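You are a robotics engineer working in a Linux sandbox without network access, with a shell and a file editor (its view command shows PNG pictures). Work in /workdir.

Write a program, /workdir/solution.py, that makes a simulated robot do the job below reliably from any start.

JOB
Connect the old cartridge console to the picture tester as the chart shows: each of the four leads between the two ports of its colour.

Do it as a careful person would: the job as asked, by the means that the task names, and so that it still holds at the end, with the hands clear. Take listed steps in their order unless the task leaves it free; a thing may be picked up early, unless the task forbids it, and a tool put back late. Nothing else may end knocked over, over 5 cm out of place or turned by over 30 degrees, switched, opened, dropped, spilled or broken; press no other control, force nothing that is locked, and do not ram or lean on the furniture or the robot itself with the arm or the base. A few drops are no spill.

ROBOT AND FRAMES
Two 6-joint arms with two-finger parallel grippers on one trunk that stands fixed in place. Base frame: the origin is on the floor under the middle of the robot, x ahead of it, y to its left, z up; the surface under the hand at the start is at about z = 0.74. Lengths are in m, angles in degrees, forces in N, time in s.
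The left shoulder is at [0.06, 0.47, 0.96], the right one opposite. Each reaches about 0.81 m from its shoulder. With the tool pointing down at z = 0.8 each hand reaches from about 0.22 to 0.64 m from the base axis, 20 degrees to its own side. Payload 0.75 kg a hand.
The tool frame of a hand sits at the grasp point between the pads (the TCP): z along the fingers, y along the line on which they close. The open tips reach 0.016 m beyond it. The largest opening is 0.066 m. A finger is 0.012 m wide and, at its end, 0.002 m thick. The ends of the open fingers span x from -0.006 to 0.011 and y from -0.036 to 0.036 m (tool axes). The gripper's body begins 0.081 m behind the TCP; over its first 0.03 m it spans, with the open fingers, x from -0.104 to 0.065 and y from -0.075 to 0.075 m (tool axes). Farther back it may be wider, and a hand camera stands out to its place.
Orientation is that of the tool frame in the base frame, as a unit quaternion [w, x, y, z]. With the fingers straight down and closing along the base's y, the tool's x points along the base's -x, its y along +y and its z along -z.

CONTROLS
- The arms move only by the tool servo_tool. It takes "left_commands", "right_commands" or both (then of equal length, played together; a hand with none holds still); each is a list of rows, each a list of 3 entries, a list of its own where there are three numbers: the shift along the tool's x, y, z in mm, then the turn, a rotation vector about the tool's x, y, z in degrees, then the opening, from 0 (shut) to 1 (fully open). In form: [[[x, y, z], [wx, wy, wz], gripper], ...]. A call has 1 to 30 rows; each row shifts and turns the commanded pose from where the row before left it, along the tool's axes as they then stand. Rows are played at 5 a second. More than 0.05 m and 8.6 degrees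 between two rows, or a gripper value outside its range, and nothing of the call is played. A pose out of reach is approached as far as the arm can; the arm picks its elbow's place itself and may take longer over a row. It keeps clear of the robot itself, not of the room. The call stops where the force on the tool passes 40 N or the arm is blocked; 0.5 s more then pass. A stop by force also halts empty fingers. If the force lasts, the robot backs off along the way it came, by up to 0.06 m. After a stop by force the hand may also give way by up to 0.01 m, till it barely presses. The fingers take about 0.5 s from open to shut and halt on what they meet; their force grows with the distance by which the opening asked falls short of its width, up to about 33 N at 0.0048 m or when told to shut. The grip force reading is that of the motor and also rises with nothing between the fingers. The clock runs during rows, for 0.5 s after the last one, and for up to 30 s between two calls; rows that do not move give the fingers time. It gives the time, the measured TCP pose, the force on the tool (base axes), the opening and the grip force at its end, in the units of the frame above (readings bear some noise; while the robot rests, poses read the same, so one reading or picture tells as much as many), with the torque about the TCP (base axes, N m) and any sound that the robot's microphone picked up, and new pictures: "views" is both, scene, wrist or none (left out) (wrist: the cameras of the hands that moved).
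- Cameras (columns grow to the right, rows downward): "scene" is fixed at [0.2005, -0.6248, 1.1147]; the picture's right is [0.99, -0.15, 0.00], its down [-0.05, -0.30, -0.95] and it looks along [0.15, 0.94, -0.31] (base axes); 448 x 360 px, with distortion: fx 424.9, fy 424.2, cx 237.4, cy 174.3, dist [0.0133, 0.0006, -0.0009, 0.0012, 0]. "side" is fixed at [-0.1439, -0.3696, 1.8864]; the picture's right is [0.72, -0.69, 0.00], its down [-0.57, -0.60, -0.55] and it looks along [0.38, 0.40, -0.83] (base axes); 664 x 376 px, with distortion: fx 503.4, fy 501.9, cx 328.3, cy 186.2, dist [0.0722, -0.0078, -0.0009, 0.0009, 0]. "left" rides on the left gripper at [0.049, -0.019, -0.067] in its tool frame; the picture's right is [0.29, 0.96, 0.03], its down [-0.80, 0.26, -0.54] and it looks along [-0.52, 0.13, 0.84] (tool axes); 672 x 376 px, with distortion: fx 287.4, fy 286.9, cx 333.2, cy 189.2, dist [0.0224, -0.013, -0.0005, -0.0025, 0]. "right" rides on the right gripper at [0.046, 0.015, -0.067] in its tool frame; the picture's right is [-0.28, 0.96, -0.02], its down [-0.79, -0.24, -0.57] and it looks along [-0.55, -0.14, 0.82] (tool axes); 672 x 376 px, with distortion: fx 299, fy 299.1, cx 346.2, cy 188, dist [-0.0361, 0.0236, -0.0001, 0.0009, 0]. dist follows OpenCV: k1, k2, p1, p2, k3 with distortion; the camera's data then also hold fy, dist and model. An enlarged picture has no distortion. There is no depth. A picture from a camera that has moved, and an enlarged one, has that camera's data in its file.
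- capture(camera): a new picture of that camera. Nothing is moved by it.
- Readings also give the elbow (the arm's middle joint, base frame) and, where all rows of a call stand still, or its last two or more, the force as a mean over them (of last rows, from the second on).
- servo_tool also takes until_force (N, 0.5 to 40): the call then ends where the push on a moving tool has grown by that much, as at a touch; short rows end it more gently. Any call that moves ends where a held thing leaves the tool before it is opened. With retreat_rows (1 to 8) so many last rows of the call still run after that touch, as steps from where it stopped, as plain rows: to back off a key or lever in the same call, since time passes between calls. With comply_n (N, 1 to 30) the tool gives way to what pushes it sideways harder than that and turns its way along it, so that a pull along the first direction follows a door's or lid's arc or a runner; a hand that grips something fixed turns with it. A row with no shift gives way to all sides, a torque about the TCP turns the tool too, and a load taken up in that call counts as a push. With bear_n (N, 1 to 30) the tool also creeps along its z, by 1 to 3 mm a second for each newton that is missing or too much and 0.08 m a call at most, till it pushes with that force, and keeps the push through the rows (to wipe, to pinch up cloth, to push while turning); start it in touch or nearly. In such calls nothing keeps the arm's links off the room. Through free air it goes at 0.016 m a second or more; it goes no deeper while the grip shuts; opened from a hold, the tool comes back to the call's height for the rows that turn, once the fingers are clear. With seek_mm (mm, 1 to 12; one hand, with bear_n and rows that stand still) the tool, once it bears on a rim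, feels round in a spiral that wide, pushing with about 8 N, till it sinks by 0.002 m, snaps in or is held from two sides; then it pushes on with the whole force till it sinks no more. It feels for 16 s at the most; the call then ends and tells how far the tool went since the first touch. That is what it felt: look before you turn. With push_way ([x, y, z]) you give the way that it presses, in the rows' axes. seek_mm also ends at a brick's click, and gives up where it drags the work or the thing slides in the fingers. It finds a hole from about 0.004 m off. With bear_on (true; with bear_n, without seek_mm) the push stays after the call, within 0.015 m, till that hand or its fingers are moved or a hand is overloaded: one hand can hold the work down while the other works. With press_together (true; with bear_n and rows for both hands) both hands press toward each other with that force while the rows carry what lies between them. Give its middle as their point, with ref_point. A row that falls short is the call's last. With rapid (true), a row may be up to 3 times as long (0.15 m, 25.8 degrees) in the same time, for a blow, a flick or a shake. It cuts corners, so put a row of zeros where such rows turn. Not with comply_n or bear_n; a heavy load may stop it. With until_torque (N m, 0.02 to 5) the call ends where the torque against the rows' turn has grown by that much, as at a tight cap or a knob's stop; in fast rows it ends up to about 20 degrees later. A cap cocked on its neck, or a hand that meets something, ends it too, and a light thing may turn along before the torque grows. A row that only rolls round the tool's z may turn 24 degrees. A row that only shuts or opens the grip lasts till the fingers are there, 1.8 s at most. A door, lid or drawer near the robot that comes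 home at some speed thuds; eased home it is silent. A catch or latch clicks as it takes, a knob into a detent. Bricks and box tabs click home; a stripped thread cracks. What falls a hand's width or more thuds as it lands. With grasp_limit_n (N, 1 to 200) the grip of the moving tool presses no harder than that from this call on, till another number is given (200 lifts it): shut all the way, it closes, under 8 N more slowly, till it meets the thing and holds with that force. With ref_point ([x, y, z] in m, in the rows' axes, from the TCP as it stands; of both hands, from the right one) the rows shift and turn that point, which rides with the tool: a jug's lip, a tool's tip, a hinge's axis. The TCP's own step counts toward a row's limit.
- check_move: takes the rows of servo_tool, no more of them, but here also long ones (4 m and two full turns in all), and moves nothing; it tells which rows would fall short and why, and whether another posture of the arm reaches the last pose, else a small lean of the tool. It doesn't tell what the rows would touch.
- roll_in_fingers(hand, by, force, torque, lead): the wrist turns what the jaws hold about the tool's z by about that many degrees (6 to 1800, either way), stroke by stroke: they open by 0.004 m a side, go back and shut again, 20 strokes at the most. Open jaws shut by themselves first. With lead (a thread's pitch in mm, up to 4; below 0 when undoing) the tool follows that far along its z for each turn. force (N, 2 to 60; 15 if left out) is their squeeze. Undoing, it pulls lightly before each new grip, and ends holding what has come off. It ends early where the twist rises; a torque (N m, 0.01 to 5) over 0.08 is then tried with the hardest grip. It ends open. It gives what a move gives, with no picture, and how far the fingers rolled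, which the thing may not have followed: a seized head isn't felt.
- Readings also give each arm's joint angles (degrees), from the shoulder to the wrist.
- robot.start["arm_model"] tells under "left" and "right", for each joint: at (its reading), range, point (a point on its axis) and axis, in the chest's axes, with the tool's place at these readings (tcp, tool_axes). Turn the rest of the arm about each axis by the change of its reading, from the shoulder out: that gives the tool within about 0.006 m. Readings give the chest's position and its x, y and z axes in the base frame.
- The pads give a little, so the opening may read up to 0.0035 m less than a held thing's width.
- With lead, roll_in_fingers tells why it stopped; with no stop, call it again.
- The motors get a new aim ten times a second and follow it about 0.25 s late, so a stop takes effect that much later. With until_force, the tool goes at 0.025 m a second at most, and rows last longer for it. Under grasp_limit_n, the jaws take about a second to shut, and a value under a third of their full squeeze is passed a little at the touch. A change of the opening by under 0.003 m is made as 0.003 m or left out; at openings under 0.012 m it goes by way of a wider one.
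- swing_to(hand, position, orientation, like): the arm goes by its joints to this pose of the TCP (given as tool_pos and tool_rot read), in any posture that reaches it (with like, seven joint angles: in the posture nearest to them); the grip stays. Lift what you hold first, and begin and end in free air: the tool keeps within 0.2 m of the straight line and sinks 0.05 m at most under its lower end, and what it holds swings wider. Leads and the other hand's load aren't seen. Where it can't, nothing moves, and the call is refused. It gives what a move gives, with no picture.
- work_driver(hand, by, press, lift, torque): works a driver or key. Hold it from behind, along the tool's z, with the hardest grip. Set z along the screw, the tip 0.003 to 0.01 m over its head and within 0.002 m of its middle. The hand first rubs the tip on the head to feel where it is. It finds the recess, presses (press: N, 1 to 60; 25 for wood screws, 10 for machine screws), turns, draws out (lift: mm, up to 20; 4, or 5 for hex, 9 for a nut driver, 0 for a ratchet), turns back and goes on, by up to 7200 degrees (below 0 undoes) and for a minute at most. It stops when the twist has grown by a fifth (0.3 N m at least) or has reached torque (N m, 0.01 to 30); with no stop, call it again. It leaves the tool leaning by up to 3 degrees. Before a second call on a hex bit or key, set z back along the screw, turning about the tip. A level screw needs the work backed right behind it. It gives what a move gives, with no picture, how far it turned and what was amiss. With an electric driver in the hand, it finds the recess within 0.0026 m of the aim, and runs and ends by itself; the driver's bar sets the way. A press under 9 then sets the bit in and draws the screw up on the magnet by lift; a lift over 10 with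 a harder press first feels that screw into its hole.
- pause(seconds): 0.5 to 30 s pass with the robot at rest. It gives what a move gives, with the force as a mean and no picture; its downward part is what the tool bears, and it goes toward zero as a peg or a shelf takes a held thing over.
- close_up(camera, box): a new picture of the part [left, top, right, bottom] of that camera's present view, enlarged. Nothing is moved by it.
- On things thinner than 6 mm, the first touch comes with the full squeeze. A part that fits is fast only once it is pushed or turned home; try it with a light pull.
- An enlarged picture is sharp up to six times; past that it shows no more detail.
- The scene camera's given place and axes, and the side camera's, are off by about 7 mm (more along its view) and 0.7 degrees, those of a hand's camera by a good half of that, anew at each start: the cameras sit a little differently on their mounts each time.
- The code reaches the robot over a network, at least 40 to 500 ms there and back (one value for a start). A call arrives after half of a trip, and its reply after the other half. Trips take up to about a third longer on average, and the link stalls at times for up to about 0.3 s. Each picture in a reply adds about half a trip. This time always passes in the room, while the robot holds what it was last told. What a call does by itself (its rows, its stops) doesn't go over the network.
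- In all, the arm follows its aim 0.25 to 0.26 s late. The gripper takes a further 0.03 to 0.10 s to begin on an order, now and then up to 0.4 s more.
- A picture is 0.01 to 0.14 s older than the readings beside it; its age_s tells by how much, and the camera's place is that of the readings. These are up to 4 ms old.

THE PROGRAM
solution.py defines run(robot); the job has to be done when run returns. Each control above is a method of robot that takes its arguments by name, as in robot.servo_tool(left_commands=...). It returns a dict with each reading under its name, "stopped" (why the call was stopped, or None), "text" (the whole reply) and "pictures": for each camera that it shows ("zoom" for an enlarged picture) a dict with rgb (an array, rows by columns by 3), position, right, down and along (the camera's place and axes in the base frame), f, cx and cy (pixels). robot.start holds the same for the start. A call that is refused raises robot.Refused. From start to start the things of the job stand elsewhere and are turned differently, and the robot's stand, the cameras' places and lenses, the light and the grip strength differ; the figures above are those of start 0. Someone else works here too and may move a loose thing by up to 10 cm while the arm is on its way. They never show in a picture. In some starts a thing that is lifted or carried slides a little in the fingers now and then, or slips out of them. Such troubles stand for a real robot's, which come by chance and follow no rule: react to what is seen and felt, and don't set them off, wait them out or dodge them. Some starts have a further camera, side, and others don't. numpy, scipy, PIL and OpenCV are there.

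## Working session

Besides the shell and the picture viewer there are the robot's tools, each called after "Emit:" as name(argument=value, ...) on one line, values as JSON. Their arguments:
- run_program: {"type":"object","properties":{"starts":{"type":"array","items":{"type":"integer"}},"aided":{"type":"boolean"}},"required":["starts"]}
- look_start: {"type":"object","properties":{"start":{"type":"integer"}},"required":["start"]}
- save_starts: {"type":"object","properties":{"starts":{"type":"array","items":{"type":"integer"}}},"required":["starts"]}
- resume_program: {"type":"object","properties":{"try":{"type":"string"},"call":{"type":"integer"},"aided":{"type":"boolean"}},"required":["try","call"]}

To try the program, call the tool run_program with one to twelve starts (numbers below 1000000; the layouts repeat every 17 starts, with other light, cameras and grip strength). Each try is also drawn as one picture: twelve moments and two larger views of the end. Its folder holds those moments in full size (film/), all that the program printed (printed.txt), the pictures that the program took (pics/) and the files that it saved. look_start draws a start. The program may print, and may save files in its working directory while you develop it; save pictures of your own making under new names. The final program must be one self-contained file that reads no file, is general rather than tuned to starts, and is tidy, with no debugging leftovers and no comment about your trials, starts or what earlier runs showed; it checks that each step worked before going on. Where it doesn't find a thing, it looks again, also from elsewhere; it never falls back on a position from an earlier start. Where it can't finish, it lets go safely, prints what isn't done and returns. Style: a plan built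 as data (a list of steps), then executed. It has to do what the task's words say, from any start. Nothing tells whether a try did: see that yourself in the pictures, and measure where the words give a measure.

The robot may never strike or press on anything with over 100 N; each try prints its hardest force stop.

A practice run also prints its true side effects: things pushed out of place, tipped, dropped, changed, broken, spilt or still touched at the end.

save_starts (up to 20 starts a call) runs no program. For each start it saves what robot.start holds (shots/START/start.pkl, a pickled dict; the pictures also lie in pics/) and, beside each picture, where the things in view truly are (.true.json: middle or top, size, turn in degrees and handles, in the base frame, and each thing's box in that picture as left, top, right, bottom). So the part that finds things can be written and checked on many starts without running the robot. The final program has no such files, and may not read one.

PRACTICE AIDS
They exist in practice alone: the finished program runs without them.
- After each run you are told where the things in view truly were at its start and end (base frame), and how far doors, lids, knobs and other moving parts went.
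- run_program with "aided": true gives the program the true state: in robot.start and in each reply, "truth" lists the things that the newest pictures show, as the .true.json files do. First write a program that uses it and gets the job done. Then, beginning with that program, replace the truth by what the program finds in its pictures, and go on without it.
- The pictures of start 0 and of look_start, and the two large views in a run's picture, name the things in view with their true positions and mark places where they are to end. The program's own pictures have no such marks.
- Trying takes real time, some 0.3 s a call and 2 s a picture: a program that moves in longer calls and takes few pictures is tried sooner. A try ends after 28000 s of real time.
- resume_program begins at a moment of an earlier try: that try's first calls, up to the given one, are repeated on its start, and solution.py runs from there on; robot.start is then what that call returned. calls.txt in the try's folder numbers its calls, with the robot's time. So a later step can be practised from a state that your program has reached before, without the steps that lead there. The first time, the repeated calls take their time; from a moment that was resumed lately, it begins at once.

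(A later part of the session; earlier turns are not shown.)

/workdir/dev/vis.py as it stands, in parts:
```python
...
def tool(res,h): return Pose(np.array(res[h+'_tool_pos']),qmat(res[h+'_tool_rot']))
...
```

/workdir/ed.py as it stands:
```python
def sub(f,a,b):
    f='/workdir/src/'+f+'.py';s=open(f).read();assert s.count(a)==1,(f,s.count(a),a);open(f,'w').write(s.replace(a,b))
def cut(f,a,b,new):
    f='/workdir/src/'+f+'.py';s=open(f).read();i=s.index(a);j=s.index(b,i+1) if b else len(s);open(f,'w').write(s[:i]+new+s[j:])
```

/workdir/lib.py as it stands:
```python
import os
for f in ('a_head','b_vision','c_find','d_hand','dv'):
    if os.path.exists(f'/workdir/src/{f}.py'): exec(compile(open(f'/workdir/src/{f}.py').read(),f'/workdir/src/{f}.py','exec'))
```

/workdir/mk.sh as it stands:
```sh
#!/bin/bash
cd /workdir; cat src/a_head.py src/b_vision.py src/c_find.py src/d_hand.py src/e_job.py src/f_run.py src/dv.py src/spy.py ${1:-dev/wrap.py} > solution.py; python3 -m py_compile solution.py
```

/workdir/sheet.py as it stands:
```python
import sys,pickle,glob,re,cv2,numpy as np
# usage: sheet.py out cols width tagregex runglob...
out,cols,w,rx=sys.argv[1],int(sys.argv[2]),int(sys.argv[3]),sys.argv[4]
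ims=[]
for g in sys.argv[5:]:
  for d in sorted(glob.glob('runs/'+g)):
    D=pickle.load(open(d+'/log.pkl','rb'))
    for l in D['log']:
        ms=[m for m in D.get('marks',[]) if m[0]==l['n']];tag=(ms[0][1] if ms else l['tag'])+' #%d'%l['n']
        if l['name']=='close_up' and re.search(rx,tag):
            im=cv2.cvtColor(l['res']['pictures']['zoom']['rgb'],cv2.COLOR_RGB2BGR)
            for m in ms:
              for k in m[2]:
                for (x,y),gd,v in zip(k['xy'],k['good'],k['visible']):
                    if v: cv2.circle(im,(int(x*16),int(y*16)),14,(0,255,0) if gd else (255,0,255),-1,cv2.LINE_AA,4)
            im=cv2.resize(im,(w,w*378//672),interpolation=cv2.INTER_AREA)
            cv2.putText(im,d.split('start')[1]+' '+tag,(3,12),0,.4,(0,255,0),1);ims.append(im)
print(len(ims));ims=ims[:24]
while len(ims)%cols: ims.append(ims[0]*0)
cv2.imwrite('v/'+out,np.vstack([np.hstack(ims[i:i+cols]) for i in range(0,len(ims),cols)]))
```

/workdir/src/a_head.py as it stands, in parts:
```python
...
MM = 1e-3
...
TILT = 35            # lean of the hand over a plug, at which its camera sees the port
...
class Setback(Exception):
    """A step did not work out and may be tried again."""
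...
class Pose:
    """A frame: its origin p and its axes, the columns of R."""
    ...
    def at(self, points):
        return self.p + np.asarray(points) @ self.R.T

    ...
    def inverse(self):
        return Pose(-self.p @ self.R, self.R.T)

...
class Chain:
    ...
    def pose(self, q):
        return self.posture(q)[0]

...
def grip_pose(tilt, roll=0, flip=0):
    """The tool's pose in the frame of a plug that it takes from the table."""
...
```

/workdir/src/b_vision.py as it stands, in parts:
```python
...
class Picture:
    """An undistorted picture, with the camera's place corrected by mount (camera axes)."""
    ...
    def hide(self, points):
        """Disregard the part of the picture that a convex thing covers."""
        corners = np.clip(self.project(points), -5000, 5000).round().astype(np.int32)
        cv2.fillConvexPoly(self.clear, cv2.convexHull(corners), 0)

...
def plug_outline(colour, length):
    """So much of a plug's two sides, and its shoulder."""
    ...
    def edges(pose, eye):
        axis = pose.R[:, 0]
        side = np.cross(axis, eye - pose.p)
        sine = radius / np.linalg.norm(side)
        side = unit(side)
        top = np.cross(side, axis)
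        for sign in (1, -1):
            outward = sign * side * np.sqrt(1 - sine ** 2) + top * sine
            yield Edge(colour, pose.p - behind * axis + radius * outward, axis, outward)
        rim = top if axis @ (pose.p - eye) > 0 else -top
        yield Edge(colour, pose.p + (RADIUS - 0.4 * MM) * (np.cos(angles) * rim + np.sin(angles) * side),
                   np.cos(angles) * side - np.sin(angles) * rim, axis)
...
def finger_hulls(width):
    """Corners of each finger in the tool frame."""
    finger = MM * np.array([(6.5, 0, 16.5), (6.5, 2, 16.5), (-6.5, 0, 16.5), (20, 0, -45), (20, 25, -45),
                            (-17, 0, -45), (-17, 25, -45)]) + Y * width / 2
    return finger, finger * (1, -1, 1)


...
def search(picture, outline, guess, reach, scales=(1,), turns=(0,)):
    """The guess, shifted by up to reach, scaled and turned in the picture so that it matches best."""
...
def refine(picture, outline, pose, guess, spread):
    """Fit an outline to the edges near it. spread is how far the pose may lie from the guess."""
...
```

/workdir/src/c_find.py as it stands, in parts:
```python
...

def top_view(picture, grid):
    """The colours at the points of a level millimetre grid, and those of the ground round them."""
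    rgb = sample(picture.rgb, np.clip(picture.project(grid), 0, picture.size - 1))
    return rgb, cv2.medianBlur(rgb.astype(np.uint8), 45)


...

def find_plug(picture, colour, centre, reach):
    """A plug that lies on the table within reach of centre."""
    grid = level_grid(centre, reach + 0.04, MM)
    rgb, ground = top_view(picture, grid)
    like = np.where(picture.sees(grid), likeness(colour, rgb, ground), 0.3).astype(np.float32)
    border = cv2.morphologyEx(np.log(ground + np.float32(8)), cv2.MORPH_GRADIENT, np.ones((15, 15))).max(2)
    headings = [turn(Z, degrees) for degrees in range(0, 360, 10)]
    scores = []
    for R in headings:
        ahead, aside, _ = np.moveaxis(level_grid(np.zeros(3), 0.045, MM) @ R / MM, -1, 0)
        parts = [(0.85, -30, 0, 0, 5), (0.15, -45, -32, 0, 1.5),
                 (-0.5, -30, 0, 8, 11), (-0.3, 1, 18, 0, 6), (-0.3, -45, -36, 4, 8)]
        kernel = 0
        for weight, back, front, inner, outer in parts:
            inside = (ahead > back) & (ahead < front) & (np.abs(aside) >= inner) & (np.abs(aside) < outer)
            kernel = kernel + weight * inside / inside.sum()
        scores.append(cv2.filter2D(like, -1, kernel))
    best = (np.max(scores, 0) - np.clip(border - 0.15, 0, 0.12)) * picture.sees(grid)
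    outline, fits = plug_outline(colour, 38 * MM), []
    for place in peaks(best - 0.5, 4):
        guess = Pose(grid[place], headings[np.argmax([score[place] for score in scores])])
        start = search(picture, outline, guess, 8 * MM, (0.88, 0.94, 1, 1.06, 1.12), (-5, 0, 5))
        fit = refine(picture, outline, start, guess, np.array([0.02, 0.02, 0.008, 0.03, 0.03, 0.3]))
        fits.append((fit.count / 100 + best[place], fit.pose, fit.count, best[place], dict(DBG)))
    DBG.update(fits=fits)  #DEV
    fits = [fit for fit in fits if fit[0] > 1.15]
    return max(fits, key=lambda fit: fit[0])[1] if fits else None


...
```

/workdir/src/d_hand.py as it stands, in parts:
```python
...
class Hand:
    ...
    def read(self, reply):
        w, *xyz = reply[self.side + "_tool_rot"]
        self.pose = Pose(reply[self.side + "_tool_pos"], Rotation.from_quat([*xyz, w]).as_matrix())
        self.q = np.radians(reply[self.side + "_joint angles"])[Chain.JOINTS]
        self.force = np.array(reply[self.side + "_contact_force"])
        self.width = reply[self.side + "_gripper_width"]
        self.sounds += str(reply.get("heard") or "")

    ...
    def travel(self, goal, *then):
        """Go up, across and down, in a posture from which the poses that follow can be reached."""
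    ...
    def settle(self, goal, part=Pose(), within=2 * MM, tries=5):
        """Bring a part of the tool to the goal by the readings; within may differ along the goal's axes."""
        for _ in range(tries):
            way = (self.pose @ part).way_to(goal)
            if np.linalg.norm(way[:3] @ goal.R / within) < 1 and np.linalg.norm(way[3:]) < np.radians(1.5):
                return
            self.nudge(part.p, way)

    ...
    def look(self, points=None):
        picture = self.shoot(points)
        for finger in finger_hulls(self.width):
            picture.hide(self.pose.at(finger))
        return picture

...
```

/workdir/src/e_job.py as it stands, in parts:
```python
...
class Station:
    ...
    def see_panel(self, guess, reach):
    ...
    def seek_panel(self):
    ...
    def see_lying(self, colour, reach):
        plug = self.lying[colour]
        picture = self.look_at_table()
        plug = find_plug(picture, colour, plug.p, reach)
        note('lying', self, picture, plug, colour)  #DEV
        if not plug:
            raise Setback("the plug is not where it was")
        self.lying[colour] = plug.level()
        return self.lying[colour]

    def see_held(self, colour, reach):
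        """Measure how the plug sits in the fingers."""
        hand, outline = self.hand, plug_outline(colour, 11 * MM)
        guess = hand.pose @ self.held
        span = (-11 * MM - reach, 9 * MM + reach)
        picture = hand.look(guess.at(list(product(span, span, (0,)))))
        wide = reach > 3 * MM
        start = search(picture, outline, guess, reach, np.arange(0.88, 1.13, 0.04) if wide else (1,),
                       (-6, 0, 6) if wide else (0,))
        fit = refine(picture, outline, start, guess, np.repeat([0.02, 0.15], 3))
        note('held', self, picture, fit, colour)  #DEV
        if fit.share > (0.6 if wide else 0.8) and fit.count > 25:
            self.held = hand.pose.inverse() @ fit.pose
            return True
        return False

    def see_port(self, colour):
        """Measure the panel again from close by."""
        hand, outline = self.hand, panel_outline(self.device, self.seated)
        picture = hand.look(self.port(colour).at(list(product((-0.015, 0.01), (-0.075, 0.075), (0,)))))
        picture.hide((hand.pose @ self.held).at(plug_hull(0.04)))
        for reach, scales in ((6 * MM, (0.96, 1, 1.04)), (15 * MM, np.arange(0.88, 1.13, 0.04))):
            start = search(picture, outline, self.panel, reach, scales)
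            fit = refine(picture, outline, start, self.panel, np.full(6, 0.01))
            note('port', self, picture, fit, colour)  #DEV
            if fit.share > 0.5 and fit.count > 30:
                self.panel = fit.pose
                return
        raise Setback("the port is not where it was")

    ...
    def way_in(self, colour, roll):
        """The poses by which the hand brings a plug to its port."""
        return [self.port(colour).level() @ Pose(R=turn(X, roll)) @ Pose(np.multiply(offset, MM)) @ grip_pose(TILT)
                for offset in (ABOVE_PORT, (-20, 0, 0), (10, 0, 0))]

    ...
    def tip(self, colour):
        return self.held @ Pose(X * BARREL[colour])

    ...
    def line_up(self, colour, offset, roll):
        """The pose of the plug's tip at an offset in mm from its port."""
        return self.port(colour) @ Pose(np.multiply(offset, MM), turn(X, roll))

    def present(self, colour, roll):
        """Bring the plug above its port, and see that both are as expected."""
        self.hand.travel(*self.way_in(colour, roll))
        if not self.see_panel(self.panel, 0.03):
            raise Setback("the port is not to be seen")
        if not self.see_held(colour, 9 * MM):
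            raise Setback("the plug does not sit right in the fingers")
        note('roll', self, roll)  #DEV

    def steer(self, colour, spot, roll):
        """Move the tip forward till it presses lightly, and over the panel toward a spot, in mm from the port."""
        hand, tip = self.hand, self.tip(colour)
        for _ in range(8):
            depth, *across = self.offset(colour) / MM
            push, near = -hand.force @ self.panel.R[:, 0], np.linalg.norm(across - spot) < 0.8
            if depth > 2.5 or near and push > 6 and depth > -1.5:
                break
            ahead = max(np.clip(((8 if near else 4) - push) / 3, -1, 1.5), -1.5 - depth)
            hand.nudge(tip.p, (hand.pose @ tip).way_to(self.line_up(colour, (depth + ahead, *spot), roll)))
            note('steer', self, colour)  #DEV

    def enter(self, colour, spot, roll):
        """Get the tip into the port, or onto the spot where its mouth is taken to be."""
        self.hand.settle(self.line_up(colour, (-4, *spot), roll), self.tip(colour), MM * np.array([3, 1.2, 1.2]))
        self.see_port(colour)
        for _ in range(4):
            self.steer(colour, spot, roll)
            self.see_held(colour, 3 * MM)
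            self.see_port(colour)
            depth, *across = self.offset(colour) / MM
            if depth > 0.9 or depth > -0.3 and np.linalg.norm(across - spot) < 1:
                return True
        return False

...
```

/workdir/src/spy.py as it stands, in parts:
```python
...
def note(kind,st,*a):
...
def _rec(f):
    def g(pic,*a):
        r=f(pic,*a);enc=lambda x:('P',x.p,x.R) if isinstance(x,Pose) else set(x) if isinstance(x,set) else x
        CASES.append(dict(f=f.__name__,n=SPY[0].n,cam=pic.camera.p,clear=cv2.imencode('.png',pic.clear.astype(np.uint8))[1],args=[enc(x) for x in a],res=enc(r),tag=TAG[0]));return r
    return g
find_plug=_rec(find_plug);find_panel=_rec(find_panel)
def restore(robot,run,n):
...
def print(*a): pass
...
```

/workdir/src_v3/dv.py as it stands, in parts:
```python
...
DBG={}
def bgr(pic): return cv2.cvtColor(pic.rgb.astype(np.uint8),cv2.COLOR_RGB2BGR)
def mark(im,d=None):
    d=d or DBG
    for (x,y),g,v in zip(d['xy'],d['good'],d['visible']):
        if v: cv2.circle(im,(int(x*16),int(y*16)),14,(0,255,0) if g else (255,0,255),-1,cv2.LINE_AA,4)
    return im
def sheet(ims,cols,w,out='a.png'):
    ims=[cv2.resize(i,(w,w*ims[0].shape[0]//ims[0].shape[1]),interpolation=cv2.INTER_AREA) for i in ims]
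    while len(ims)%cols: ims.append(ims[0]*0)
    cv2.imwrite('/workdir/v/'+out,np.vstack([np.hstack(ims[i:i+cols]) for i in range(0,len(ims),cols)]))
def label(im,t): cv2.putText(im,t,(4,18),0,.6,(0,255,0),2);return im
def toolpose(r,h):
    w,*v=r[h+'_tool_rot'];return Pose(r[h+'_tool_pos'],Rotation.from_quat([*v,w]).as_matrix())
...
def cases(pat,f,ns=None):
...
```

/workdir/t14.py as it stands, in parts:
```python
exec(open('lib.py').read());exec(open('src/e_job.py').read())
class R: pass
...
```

View /workdir/v/a.png

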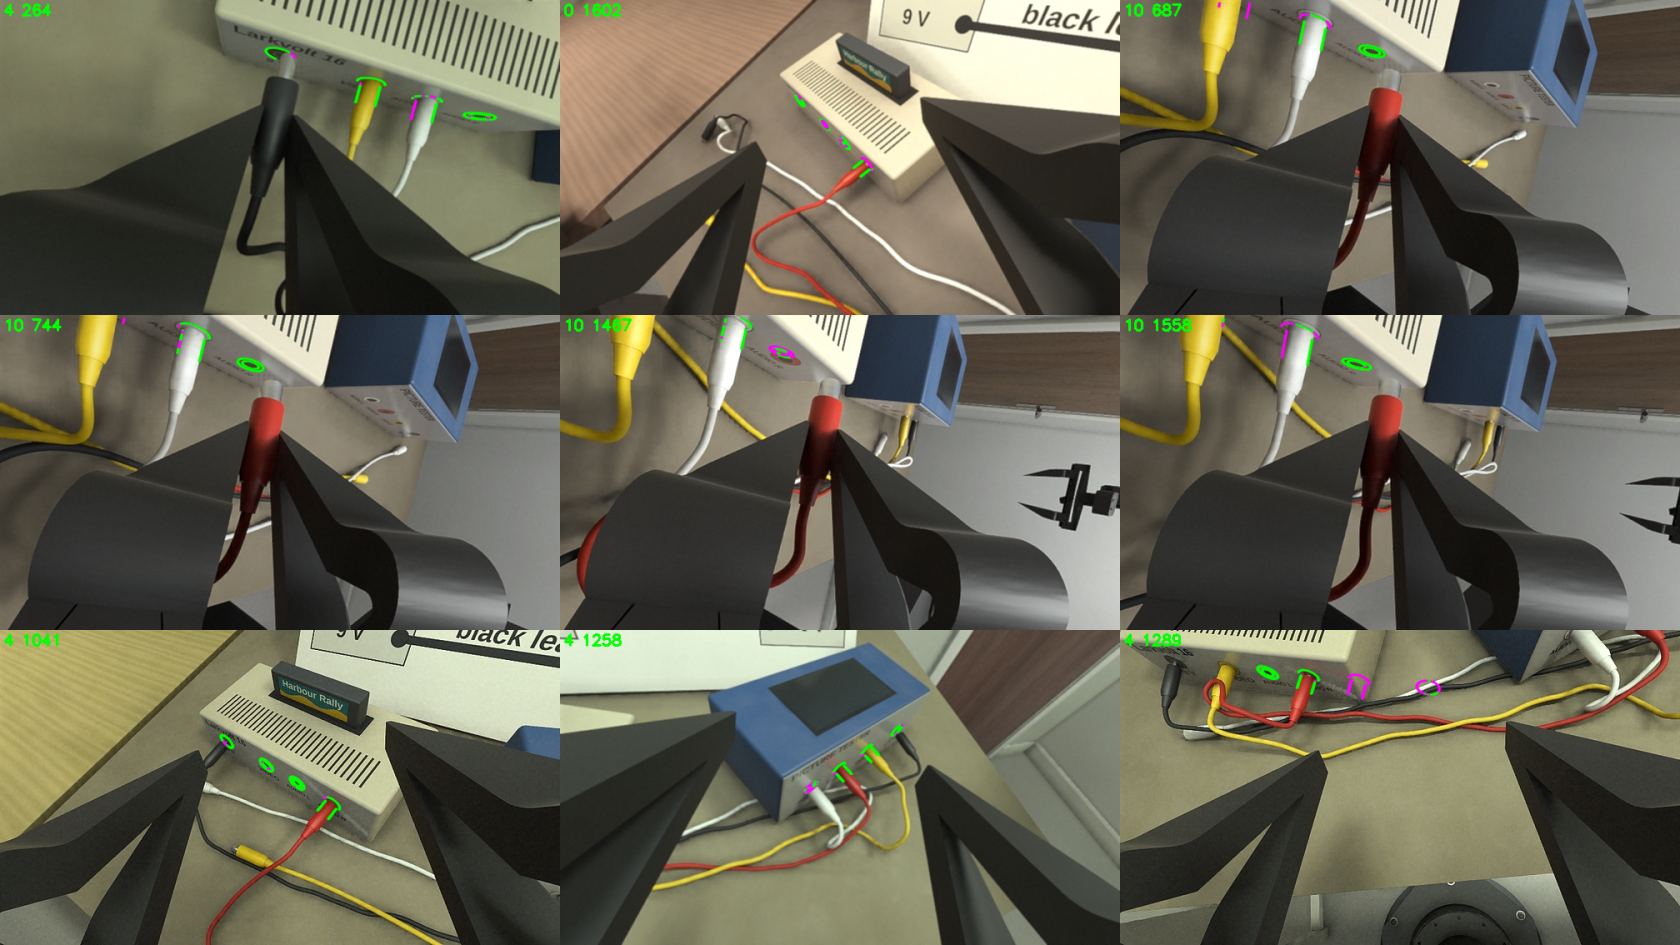

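```bash
cd /workdir && grep -hE "#(405|457) " runs/030_start0/out.txt | cut -c1-150; python3 sheet.py a.png 2 560 '#(405|457)$' '030_start0'; grep -B1 -h " roll " runs/0[23]*/out.txt | grep held | awk '{print $3,$4,$5,$7,$9,$10,$11}' | tr -d '[]' | sort -u | awk '{printf "%s,%s,%s t%.0f y%.0f %s/%s | ",$1,$2,$3,$4,$5,$6,$7}' | head -c 4500
```

```text
  #405 held [21.3 0.6 15.3] tilt 30.4 yaw 2.9 15 0.23 tip[-23.4 45.6 74.0] ang[1.0 5.4] F[-0 1 1] f788
  #405 SETBACK the plug does not sit right in the fingers
  #457 held [16.2 -3.4 27.6] tilt 37.5 yaw -4.5 24 0.37 tip[-18.3 42.2 59.6] ang[3.7 -4.3] F[0 0 1] f806
  #457 SETBACK the plug does not sit right in the fingers
2
10.0,-0.9,21.2 t28 y0 34/0.97 | 10.0,0.4,27.1 t34 y-0 46/1.0 | 10.0,0.5,30.0 t36 y-0 56/1.0 | 10.1,-0.6,22.7 t37 y-1 40/1.0 | 10.1,0.5,26.3 t38 y-0 48/1.0 | 10.3,-0.1,24.3 t34 y-0 37/0.88 | 10.3,-0.6,28.0 t37 y0 54/1.0 | 10.3,0.3,24.0 t33 y-0 42/1.0 | 10.4,-0.9,27.4 t35 y-0 53/1.0 | 10.6,0.3,27.1 t39 y-1 52/1.0 | 10.7,-0.3,26.1 t33 y1 48/1.0 | 10.7,-0.6,22.6 t34 y1 42/1.0 | 10.7,0.8,25.5 t33 y-1 47/1.0 | 10.8,-0.5,26.9 t35 y0 54/1.0 | 10.8,0.3,23.4 t37 y-1 44/1.0 | 10.9,-0.3,21.1 t31 y1 39/1.0 | 11.0,-0.4,23.2 t34 y-0 44/1.0 | 11.1,-0.2,24.0 t35 y1 43/0.93 | 11.1,-0.8,22.5 t31 y1 43/1.0 | 11.1,0.2,27.4 t46 y-0 57/1.0 | 11.1,0.3,25.6 t39 y0 50/0.96 | 11.1,0.8,26.2 t34 y1 51/1.0 | 11.2,-0.2,24.4 t44 y1 49/1.0 | 11.2,-0.6,26.5 t43 y1 53/1.0 | 11.2,0.2,27.0 t35 y-0 51/0.94 | 11.3,-0.1,21.9 t33 y0 42/1.0 | 11.3,-0.1,25.5 t36 y-0 52/1.0 | 11.3,0.8,25.8 t33 y-1 50/1.0 | 11.4,-0.6,20.3 t36 y-0 36/0.9 | 11.5,-0.4,21.3 t41 y-1 44/1.0 | 11.6,0.3,21.9 t35 y-0 45/1.0 | 11.6,0.5,23.0 t31 y0 46/1.0 | 11.6,1.4,23.2 t38 y0 56/1.0 | 11.7,0.2,22.8 t34 y-0 46/1.0 | 11.7,1.9,23.0 t34 y-0 49/1.0 | 11.8,0.3,22.2 t33 y0 46/1.0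 | 11.9,-0.0,20.8 t32 y0 43/1.0 | 11.9,-0.7,24.2 t45 y0 53/1.0 | 11.9,0.0,28.5 t36 y-0 61/1.0 | 11.9,0.9,23.9 t34 y-0 49/1.0 | 12.0,-0.6,25.0 t40 y1 54/1.0 | 12.0,0.6,23.6 t34 y-0 49/1.0 | 12.1,-1.1,22.7 t34 y-1 48/1.0 | 12.1,0.4,22.7 t37 y0 49/1.0 | 12.2,-0.9,27.2 t40 y-0 60/1.0 | 12.2,0.1,25.4 t35 y-0 54/1.0 | 12.3,-0.6,26.0 t37 y1 58/1.0 | 12.3,0.5,22.0 t36 y1 48/1.0 | 12.4,0.6,24.9 t34 y-0 54/0.98 | 12.5,-0.4,20.8 t35 y0 46/1.0 | 12.5,0.9,22.1 t36 y0 48/0.98 | 12.6,-0.0,23.1 t37 y-0 52/1.0 | 12.6,0.1,21.4 t36 y-0 48/1.0 | 12.6,0.4,22.6 t35 y0 48/0.96 | 12.6,0.6,24.0 t28 y0 52/1.0 | 12.7,-0.6,24.9 t33 y1 54/1.0 | 12.7,0.5,22.6 t36 y0 50/0.98 | 12.8,-0.3,22.8 t32 y0 51/1.0 | 12.9,-0.3,22.0 t33 y0 50/1.0 | 13.1,-0.8,20.6 t35 y-0 47/0.98 | 13.2,-0.2,24.5 t36 y-1 57/1.0 | 13.3,0.3,22.5 t40 y-0 54/1.0 | 13.3,0.4,28.5 t33 y1 64/1.0 | 13.4,0.8,22.9 t36 y0 55/1.0 | 13.6,0.4,23.3 t35 y0 56/1.0 | 13.8,-0.9,21.9 t35 y-1 50/0.93 | 14.4,0.9,22.6 t21 y2 53/0.93 | 14.9,-0.4,28.0 t35 y-1 65/1.0 | 15.3,-2.8,16.1 t33 y-0 41/0.75 | 17.4,1.4,25.6 t37 y1 65/1.0 | 7.8,-0.0,27.4 t35 y0 40/0.89 | 8.2,0.5,28.2 t37 y-0 44/1.0 | 8.5,-0.4,22.1 t40 y-0 32/1.0 | 8.6,0.4,26.3 t34 y-0 38/1.0 | 8.7,-0.4,27.3 t34 y-1 45/0.92 | 8.8,-0.2,31.3 t37 y1 58/0.98 | 9.2,0.3,25.1 t35 y-0 40/1.0 | 9.2,1.5,24.2 t34 y1 38/1.0 | 9.4,0.3,25.8 t34 y-0 40/1.0 | 9.4,0.7,27.1 t34 y3 38/0.84 | 9.5,0.2,21.8 t44 y-0 36/1.0 | 9.6,1.1,25.7 t35 y-0 41/1.0 | 9.7,-0.5,22.9 t33 y1 37/1.0 | 9.7,-0.8,26.3 t37 y0 47/1.0 | 9.7,0.1,24.4 t33 y0 40/1.0 | 9.7,0.4,25.3 t48 y-1 46/1.0 | 9.7,0.9,24.9 t34 y-0 42/1.0 | 
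```

View /workdir/v/a.png

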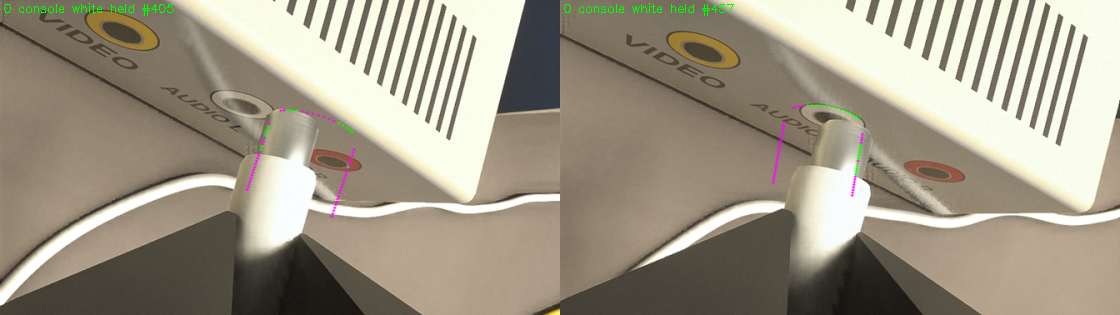

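```bash
cd /workdir && python3 - <<'E'
exec(open('ed.py').read())
sub('c_find','def top_view(','''def find_held(picture, colour, guess):
    """A plug between the fingers, where it may have slid along its length."""
    outline, fits = plug_outline(colour, 11 * MM), []
    for slide in (0, -3, 3, -6, 6):
        start = search(picture, outline, guess @ Pose(X * slide * MM), 2 * MM, (0.95, 1, 1.05), (-4, 0, 4))
        fits.append(refine(picture, outline, start, guess, np.repeat([0.02, 0.15], 3)))
        if fits[-1].share > 0.9 and fits[-1].count > 30:
            break
    best = max(fits, key=lambda fit: fit.share * (fit.count > 22))
    refine(picture, outline, best.pose, guess, np.repeat([0.02, 0.15], 3)); DBG.update(best=best)  #DEV
    return best.pose if best.share > 0.75 and best.count > 22 else None


def top_view(''')
cut('e_job','    def see_held','    def see_port','''    def see_held(self, colour):
        """Measure how the plug sits in the fingers."""
        hand = self.hand
        guess = hand.pose @ self.held
        picture = hand.look(guess.at(list(product((-0.016, 0.014), (-0.016, 0.016), (0,)))))
        plug = find_held(picture, colour, guess)
        note('held', self, picture, DBG['best'], colour)  #DEV
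        if plug:
            self.held = hand.pose.inverse() @ plug
        return plug

''')
s=open('src/e_job.py').read().replace('see_held(colour, 3 * MM)','see_held(colour)').replace('see_held(colour, 9 * MM)','see_held(colour)');open('src/e_job.py','w').write(s)
sub('spy','find_plug=_rec(find_plug);','find_held=_rec(find_held);find_plug=_rec(find_plug);')
E
cat > t16.py <<'E'
exec(open('lib.py').read())
ims=[];N=0
for d in sorted(glob.glob('runs/030*')+glob.glob('runs/02[89]*')+glob.glob('runs/039*')):
    D=pickle.load(open(d+'/log.pkl','rb'));L=D['log'];txt=open(d+'/out.txt').read().split('\n')
    for i,l in enumerate(txt):
        if ' roll ' in l or 'not sit right' in l:
            n=int(l.split()[0][1:]);e=L[n-1];h=e['args']['camera'];c=[c for c in D['cases'] if c['n']==n-1]
            if not c or not e['tag']: continue
            r=next(x['res'] for x in L[n-1::-1] if 'left_tool_pos' in x['res']);tool=toolpose(r,h)
            pic=Picture(e['res']['pictures']['zoom'],np.zeros(3));pic.camera.p=c[0]['cam']
            for f in finger_hulls(r[h+'_gripper_width']): pic.hide(tool.at(f))
            p=find_held(pic,e['tag'].split()[1],tool@grip_pose(TILT).inverse());b=DBG['best'];q=tool.inverse()@b.pose;N+=1
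            old=np.array(re.search(r'\[(.*?)\]',txt[i-1]).group(1).split(),float)
            if b.share<.85 or np.linalg.norm(q.p*1000-old)>1.5: print(d,n,e['tag'],np.round(q.p*1000,1),old,b.count,round(b.share,2));ims.append(label(mark(bgr(pic)),str(n)))
print(N);sheet(ims[:12],4,420)
E
OMP_NUM_THREADS=1 python3 t16.py
```

```text
runs/030_start0 405 console white [11.5  0.1 23.9] [21.3  0.6 15.3] 32 0.68
runs/030_start0 457 console white [10.2  0.1 21.8] [16.2 -3.4 27.6] 29 0.76
runs/030_start0 1736 console white [10.5  1.8 28.3] [15.4  9.  40.5] 31 0.58
runs/030_start3 379 console white [ 9.4  0.7 27.1] [ 9.4  0.7 27.1] 39 0.85
runs/030_start3 540 console white [18.3 -2.4 28.8] [ 7.5 -0.1 20.3] 26 0.4
48
```

View /workdir/v/a.png

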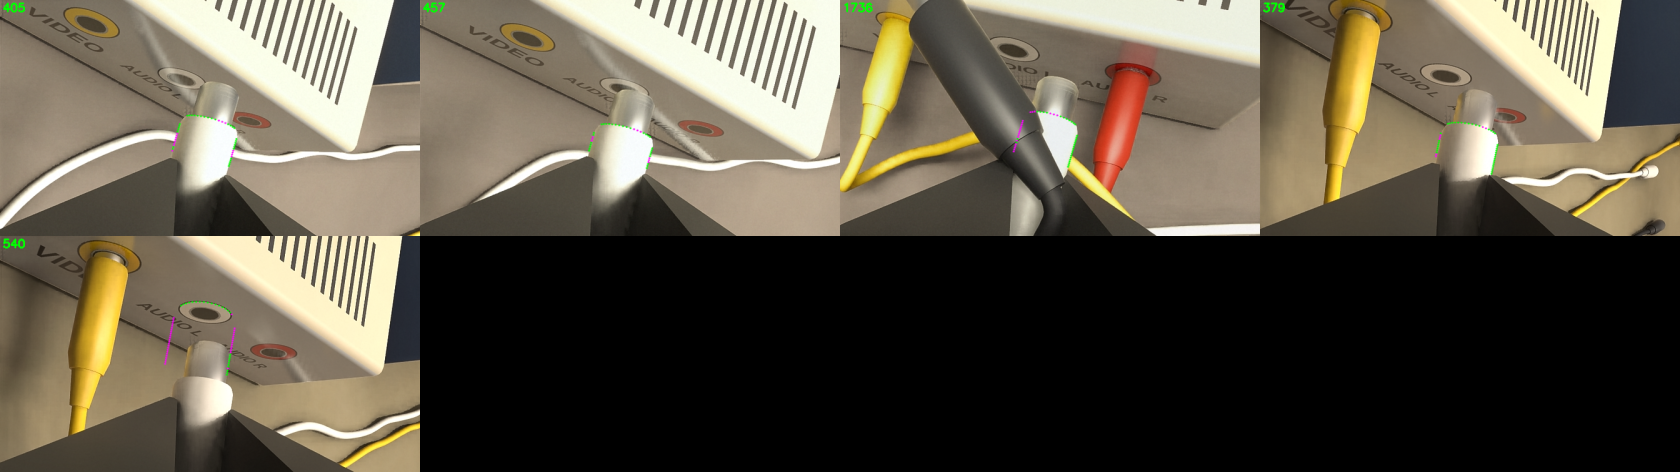

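```bash
cd /workdir && grep -E "seated|snap|pop|==" runs/030_start3/out.txt | head -14 | cut -c1-120; grep -h seated runs/039*/out.txt; python3 - <<'E'
exec(open('ed.py').read())
sub('c_find','(fit.count > 22))','(fit.count > 16))')
sub('c_find','best.share > 0.75 and best.count > 22','best.share > 0.65 and best.count > 16')
cut('e_job','    def present','    def steer','''    def present(self, colour, roll):
        """Bring the plug above its port, and see that both are as expected."""
        self.hand.travel(*self.way_in(colour, roll))
        if not self.see_panel(self.panel, 0.12):
            self.seek_panel()
            self.hand.travel(*self.way_in(colour, roll))
            self.see_panel(self.panel, 0.03)
        if not self.see_held(colour):
            self.hand.settle(self.line_up(colour, (-35, 0, 35), roll), self.tip(colour), 5 * MM)
            if not self.see_held(colour):
                raise Setback("the plug does not sit right in the fingers")
        note('roll', self, roll)  #DEV

''')
E
cat > t17.py <<'E'
exec(open('lib.py').read())
ims=[];N=0
for pat in sys.argv[1:]:
  for s,n,pic,a,res in cases(pat+'*','find_plug'):
    if a[2]<.1:
        r=find_plug(pic,*a);N+=1;fs=sorted(DBG['fits'],key=lambda f:-f[0])
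        if res is None or r is None or np.linalg.norm(r.p-res.p)>.003 or fs[0][0]<1.22:
          print(pat,s,n,a[0],res is not None,[(int(f[2]),round(float(f[3]),2)) for f in fs[:2]],res and r and np.round((r.p-res.p)*1000));ims.append(label(mark(bgr(pic),fs[0][4]) if fs else bgr(pic),f'{s} {n}'))
sheet(ims[:20],4,420);print(N)
E
OMP_NUM_THREADS=1 python3 t17.py 039 030
```

```text
== tester explore t=0
== console explore t=14
== tester count_plugs t=41
== console count_plugs t=52
== console draw_near t=64
== console compare_views t=64
== console yellow t=92
== console yellow t=194
== console black t=245
== console black t=362
== console white t=458
  #478 SETBACK the plug does not snap in
== console white t=631
== console red t=701
  #93 seated tip[10.5 -0.1 0.7] ang[-1.4 6.1] F[-0 -3 -4] ([0.465, 0.316, 0.786], -82.0, 0)
  #191 seated tip[7.0 0.7 -0.0] ang[0.4 0.1] F[-3 -1 -4] ([0.464, 0.317, 0.786], -84.0, 0)
  #133 seated tip[7.7 0.2 -0.5] ang[-1.5 -2.4] F[-1 -1 -4] ([0.523, 0.175, 0.784], -89.0, 0)
  #200 seated tip[8.0 0.2 -1.2] ang[-1.4 -4.8] F[-1 -2 1] ([0.524, 0.175, 0.784], -89.0, 0)
039 0 107 white True [(53, 0.85), (53, 0.84)] [-0. -3. -0.]
039 0 205 black False [(53, 0.69), (44, 0.53)] None
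039 4 41 white True [(53, 0.93), (46, 0.84)] [ 1. -3. -0.]
039 4 212 black True [(52, 0.75), (53, 0.71)] [-3.  2.  1.]
039 4 215 black True [(50, 0.87), (5, 0.81)] [-3.  2.  1.]
030 0 1020 white True [(58, 0.94), (42, 0.83)] [ 1.  3. -1.]
030 0 1024 white True [(55, 0.93), (39, 0.83)] [ 1.  4. -0.]
030 0 1055 white True [(41, 0.89), (44, 0.71)] [ 0.  7. -1.]
030 0 1075 black True [(38, 0.72), (32, 0.77)] None
030 0 1078 black False [(30, 0.72), (40, 0.62)] None
030 0 1094 black False [(26, 0.7), (26, 0.68)] None
030 0 1111 yellow True [(46, 0.86), (42, 0.74)] [-1.  6. -1.]
030 0 1114 yellow True [(42, 0.81), (42, 0.62)] [-1.  7. -1.]
030 0 1777 white True [(49, 0.68), (32, 0.58)] [0. 0. 0.]
030 0 1803 black True [(52, 0.69), (37, 0.61)] [ 1. -2.  0.]
030 0 1806 black False [(47, 0.67), (44, 0.59)] None
030 0 1823 black False [(50, 0.68), (28, 0.66)] None
030 0 1877 white True [(41, 0.87), (44, 0.8)] [ 1.  7. -1.]
030 0 1894 white True [(43, 0.84), (48, 0.73)] [ 0.  7. -1.]
030 0 2045 black False [(42, 0.79), (23, 0.66)] None
030 0 2103 black True [(56, 0.66), (32, 0.54)] [0. 0. 0.]
030 10 265 yellow True [(41, 0.96), (41, 0.72)] [-1. -7. -1.]
030 10 269 yellow True [(35, 0.83), (27, 0.69)] [-2. -8. -1.]
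030 10 631 red True [(53, 0.99), (41, 0.74)] [-1. -3. -1.]
030 10 634 red True [(43, 0.98), (40, 0.73)] [-1. -4. -0.]
030 10 789 red True [(54, 0.96), (20, 0.77)] [ 1.  4. -1.]
030 10 828 red True [(56, 0.99), (42, 0.75)] [ 1.  4. -0.]
030 10 864 red True [(57, 1.0), (42, 0.74)] [ 1.  4. -0.]
030 10 909 red True [(56, 0.96), (14, 0.75)] [2. 3. 0.]
030 10 944 red True [(59, 0.97), (42, 0.74)] [1. 3. 0.]
030 10 980 red True [(58, 0.98), (42, 0.75)] [1. 3. 0.]
030 10 1028 yellow True [(54, 0.87), (42, 0.68)] [ 0.  4. -0.]
030 10 1410 red True [(41, 0.92), (43, 0.71)] [-1. -6. -1.]
030 10 1414 red True [(34, 0.85), (45, 0.68)] [-2. -8. -1.]
030 10 1504 red True [(57, 0.87), (42, 0.65)] [-1. -3.  0.]
030 10 1649 red True [(53, 0.99), (41, 0.75)] [ 1.  4. -0.]
030 10 1683 red True [(57, 1.0), (42, 0.75)] [ 1.  4. -0.]
030 3 722 white True [(57, 0.91), (43, 0.81)] [ 1.  3. -2.]
030 3 837 yellow True [(54, 0.99), (42, 0.7)] [ 0.  4. -1.]
030 3 943 red True [(56, 0.96), (41, 0.77)] [ 0.  5. -2.]
030 3 945 red True [(53, 0.98), (35, 0.78)] [ 0.  4. -1.]
030 4 117 yellow True [(53, 0.86), (12, 0.66)] [ 0. -4. -0.]
030 4 156 yellow True [(53, 0.82), (12, 0.66)] [ 0. -4. -0.]
030 4 636 white True [(47, 0.77), (47, 0.75)] [-1. 30. -0.]
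030 4 638 white True [(48, 0.79), (47, 0.78)] [-1. 30. -0.]
030 4 862 yellow True [(45, 0.78), (35, 0.84)] [28. -4.  0.]
030 4 864 yellow True [(34, 0.85), (18, 0.77)] [ 7. -1. -0.]
030 4 1098 yellow True [(48, 0.9), (42, 0.69)] [ 1. -5. -0.]
030 4 1100 yellow True [(41, 0.95), (46, 0.74)] [ 2. -7. -0.]
030 4 1226 white True [(43, 0.8), (44, 0.71)] [-1. 20. -3.]
030 4 1246 white False [(40, 0.79), (41, 0.7)] None
030 4 1301 black True [(61, 0.55), (31, 0.51)] [0. 0. 0.]
030 4 1329 white True [(48, 0.73), (38, 0.56)] [0. 0. 0.]
030 4 1335 white False [(31, 0.65), (32, 0.59)] None
030 4 1362 white False [(33, 0.74), (34, 0.59)] None
219
```

View /workdir/v/a.png

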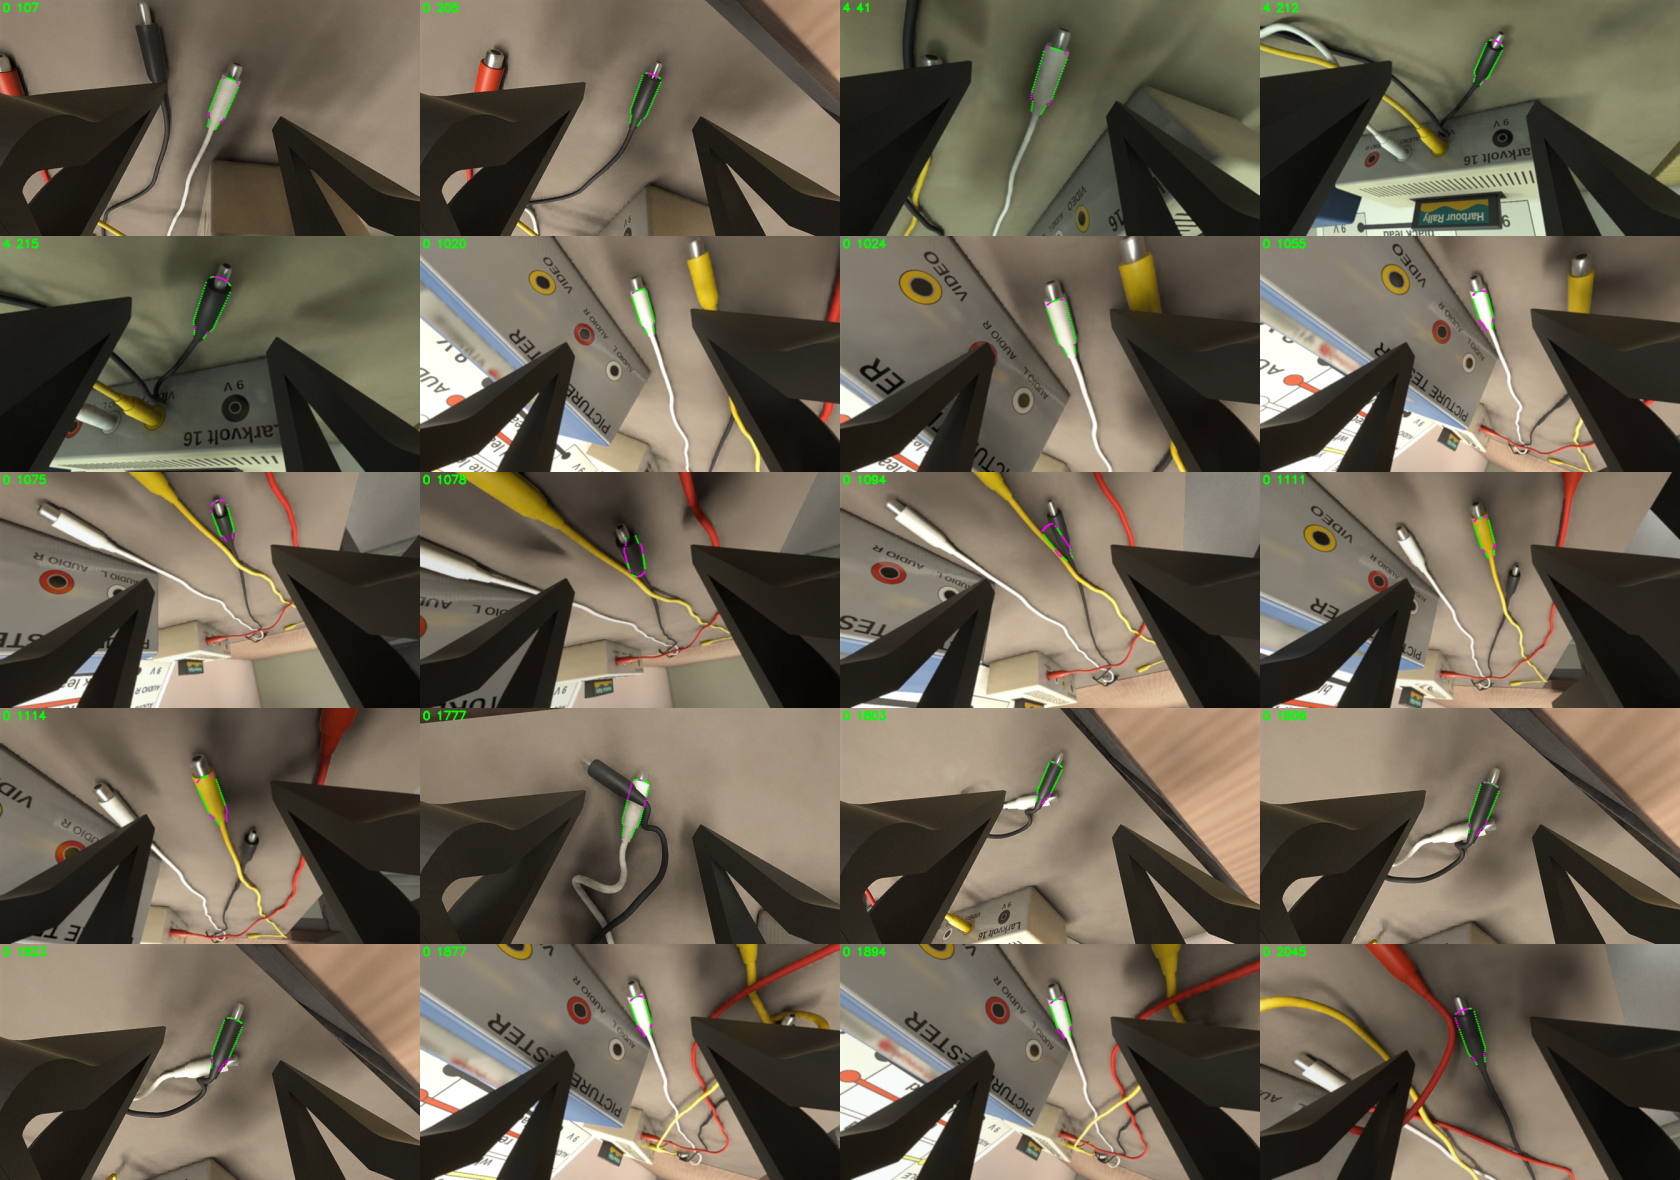

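```bash
cd /workdir && python3 - <<'E'
exec(open('ed.py').read())
sub('b_vision','''        rim = top if axis @ (pose.p - eye) > 0 else -top
''','''        # Seen from the front, only the thin barrel of the black plug leaves the far rim in sight.
        rim = -top if colour == "black" and axis @ (eye - pose.p) > 0 else top
''')
sub('c_find','def find_plug(picture, colour, centre, reach):','def find_plug(picture, colour, centre, reach, least=1.15):')
sub('c_find','fit[0] > 1.15]','fit[0] > least]')
sub('e_job','find_plug(picture, colour, plug.p, reach)','find_plug(picture, colour, plug.p, reach, 1.05)')
E
./mk.sh
```

```text
(no output)
```

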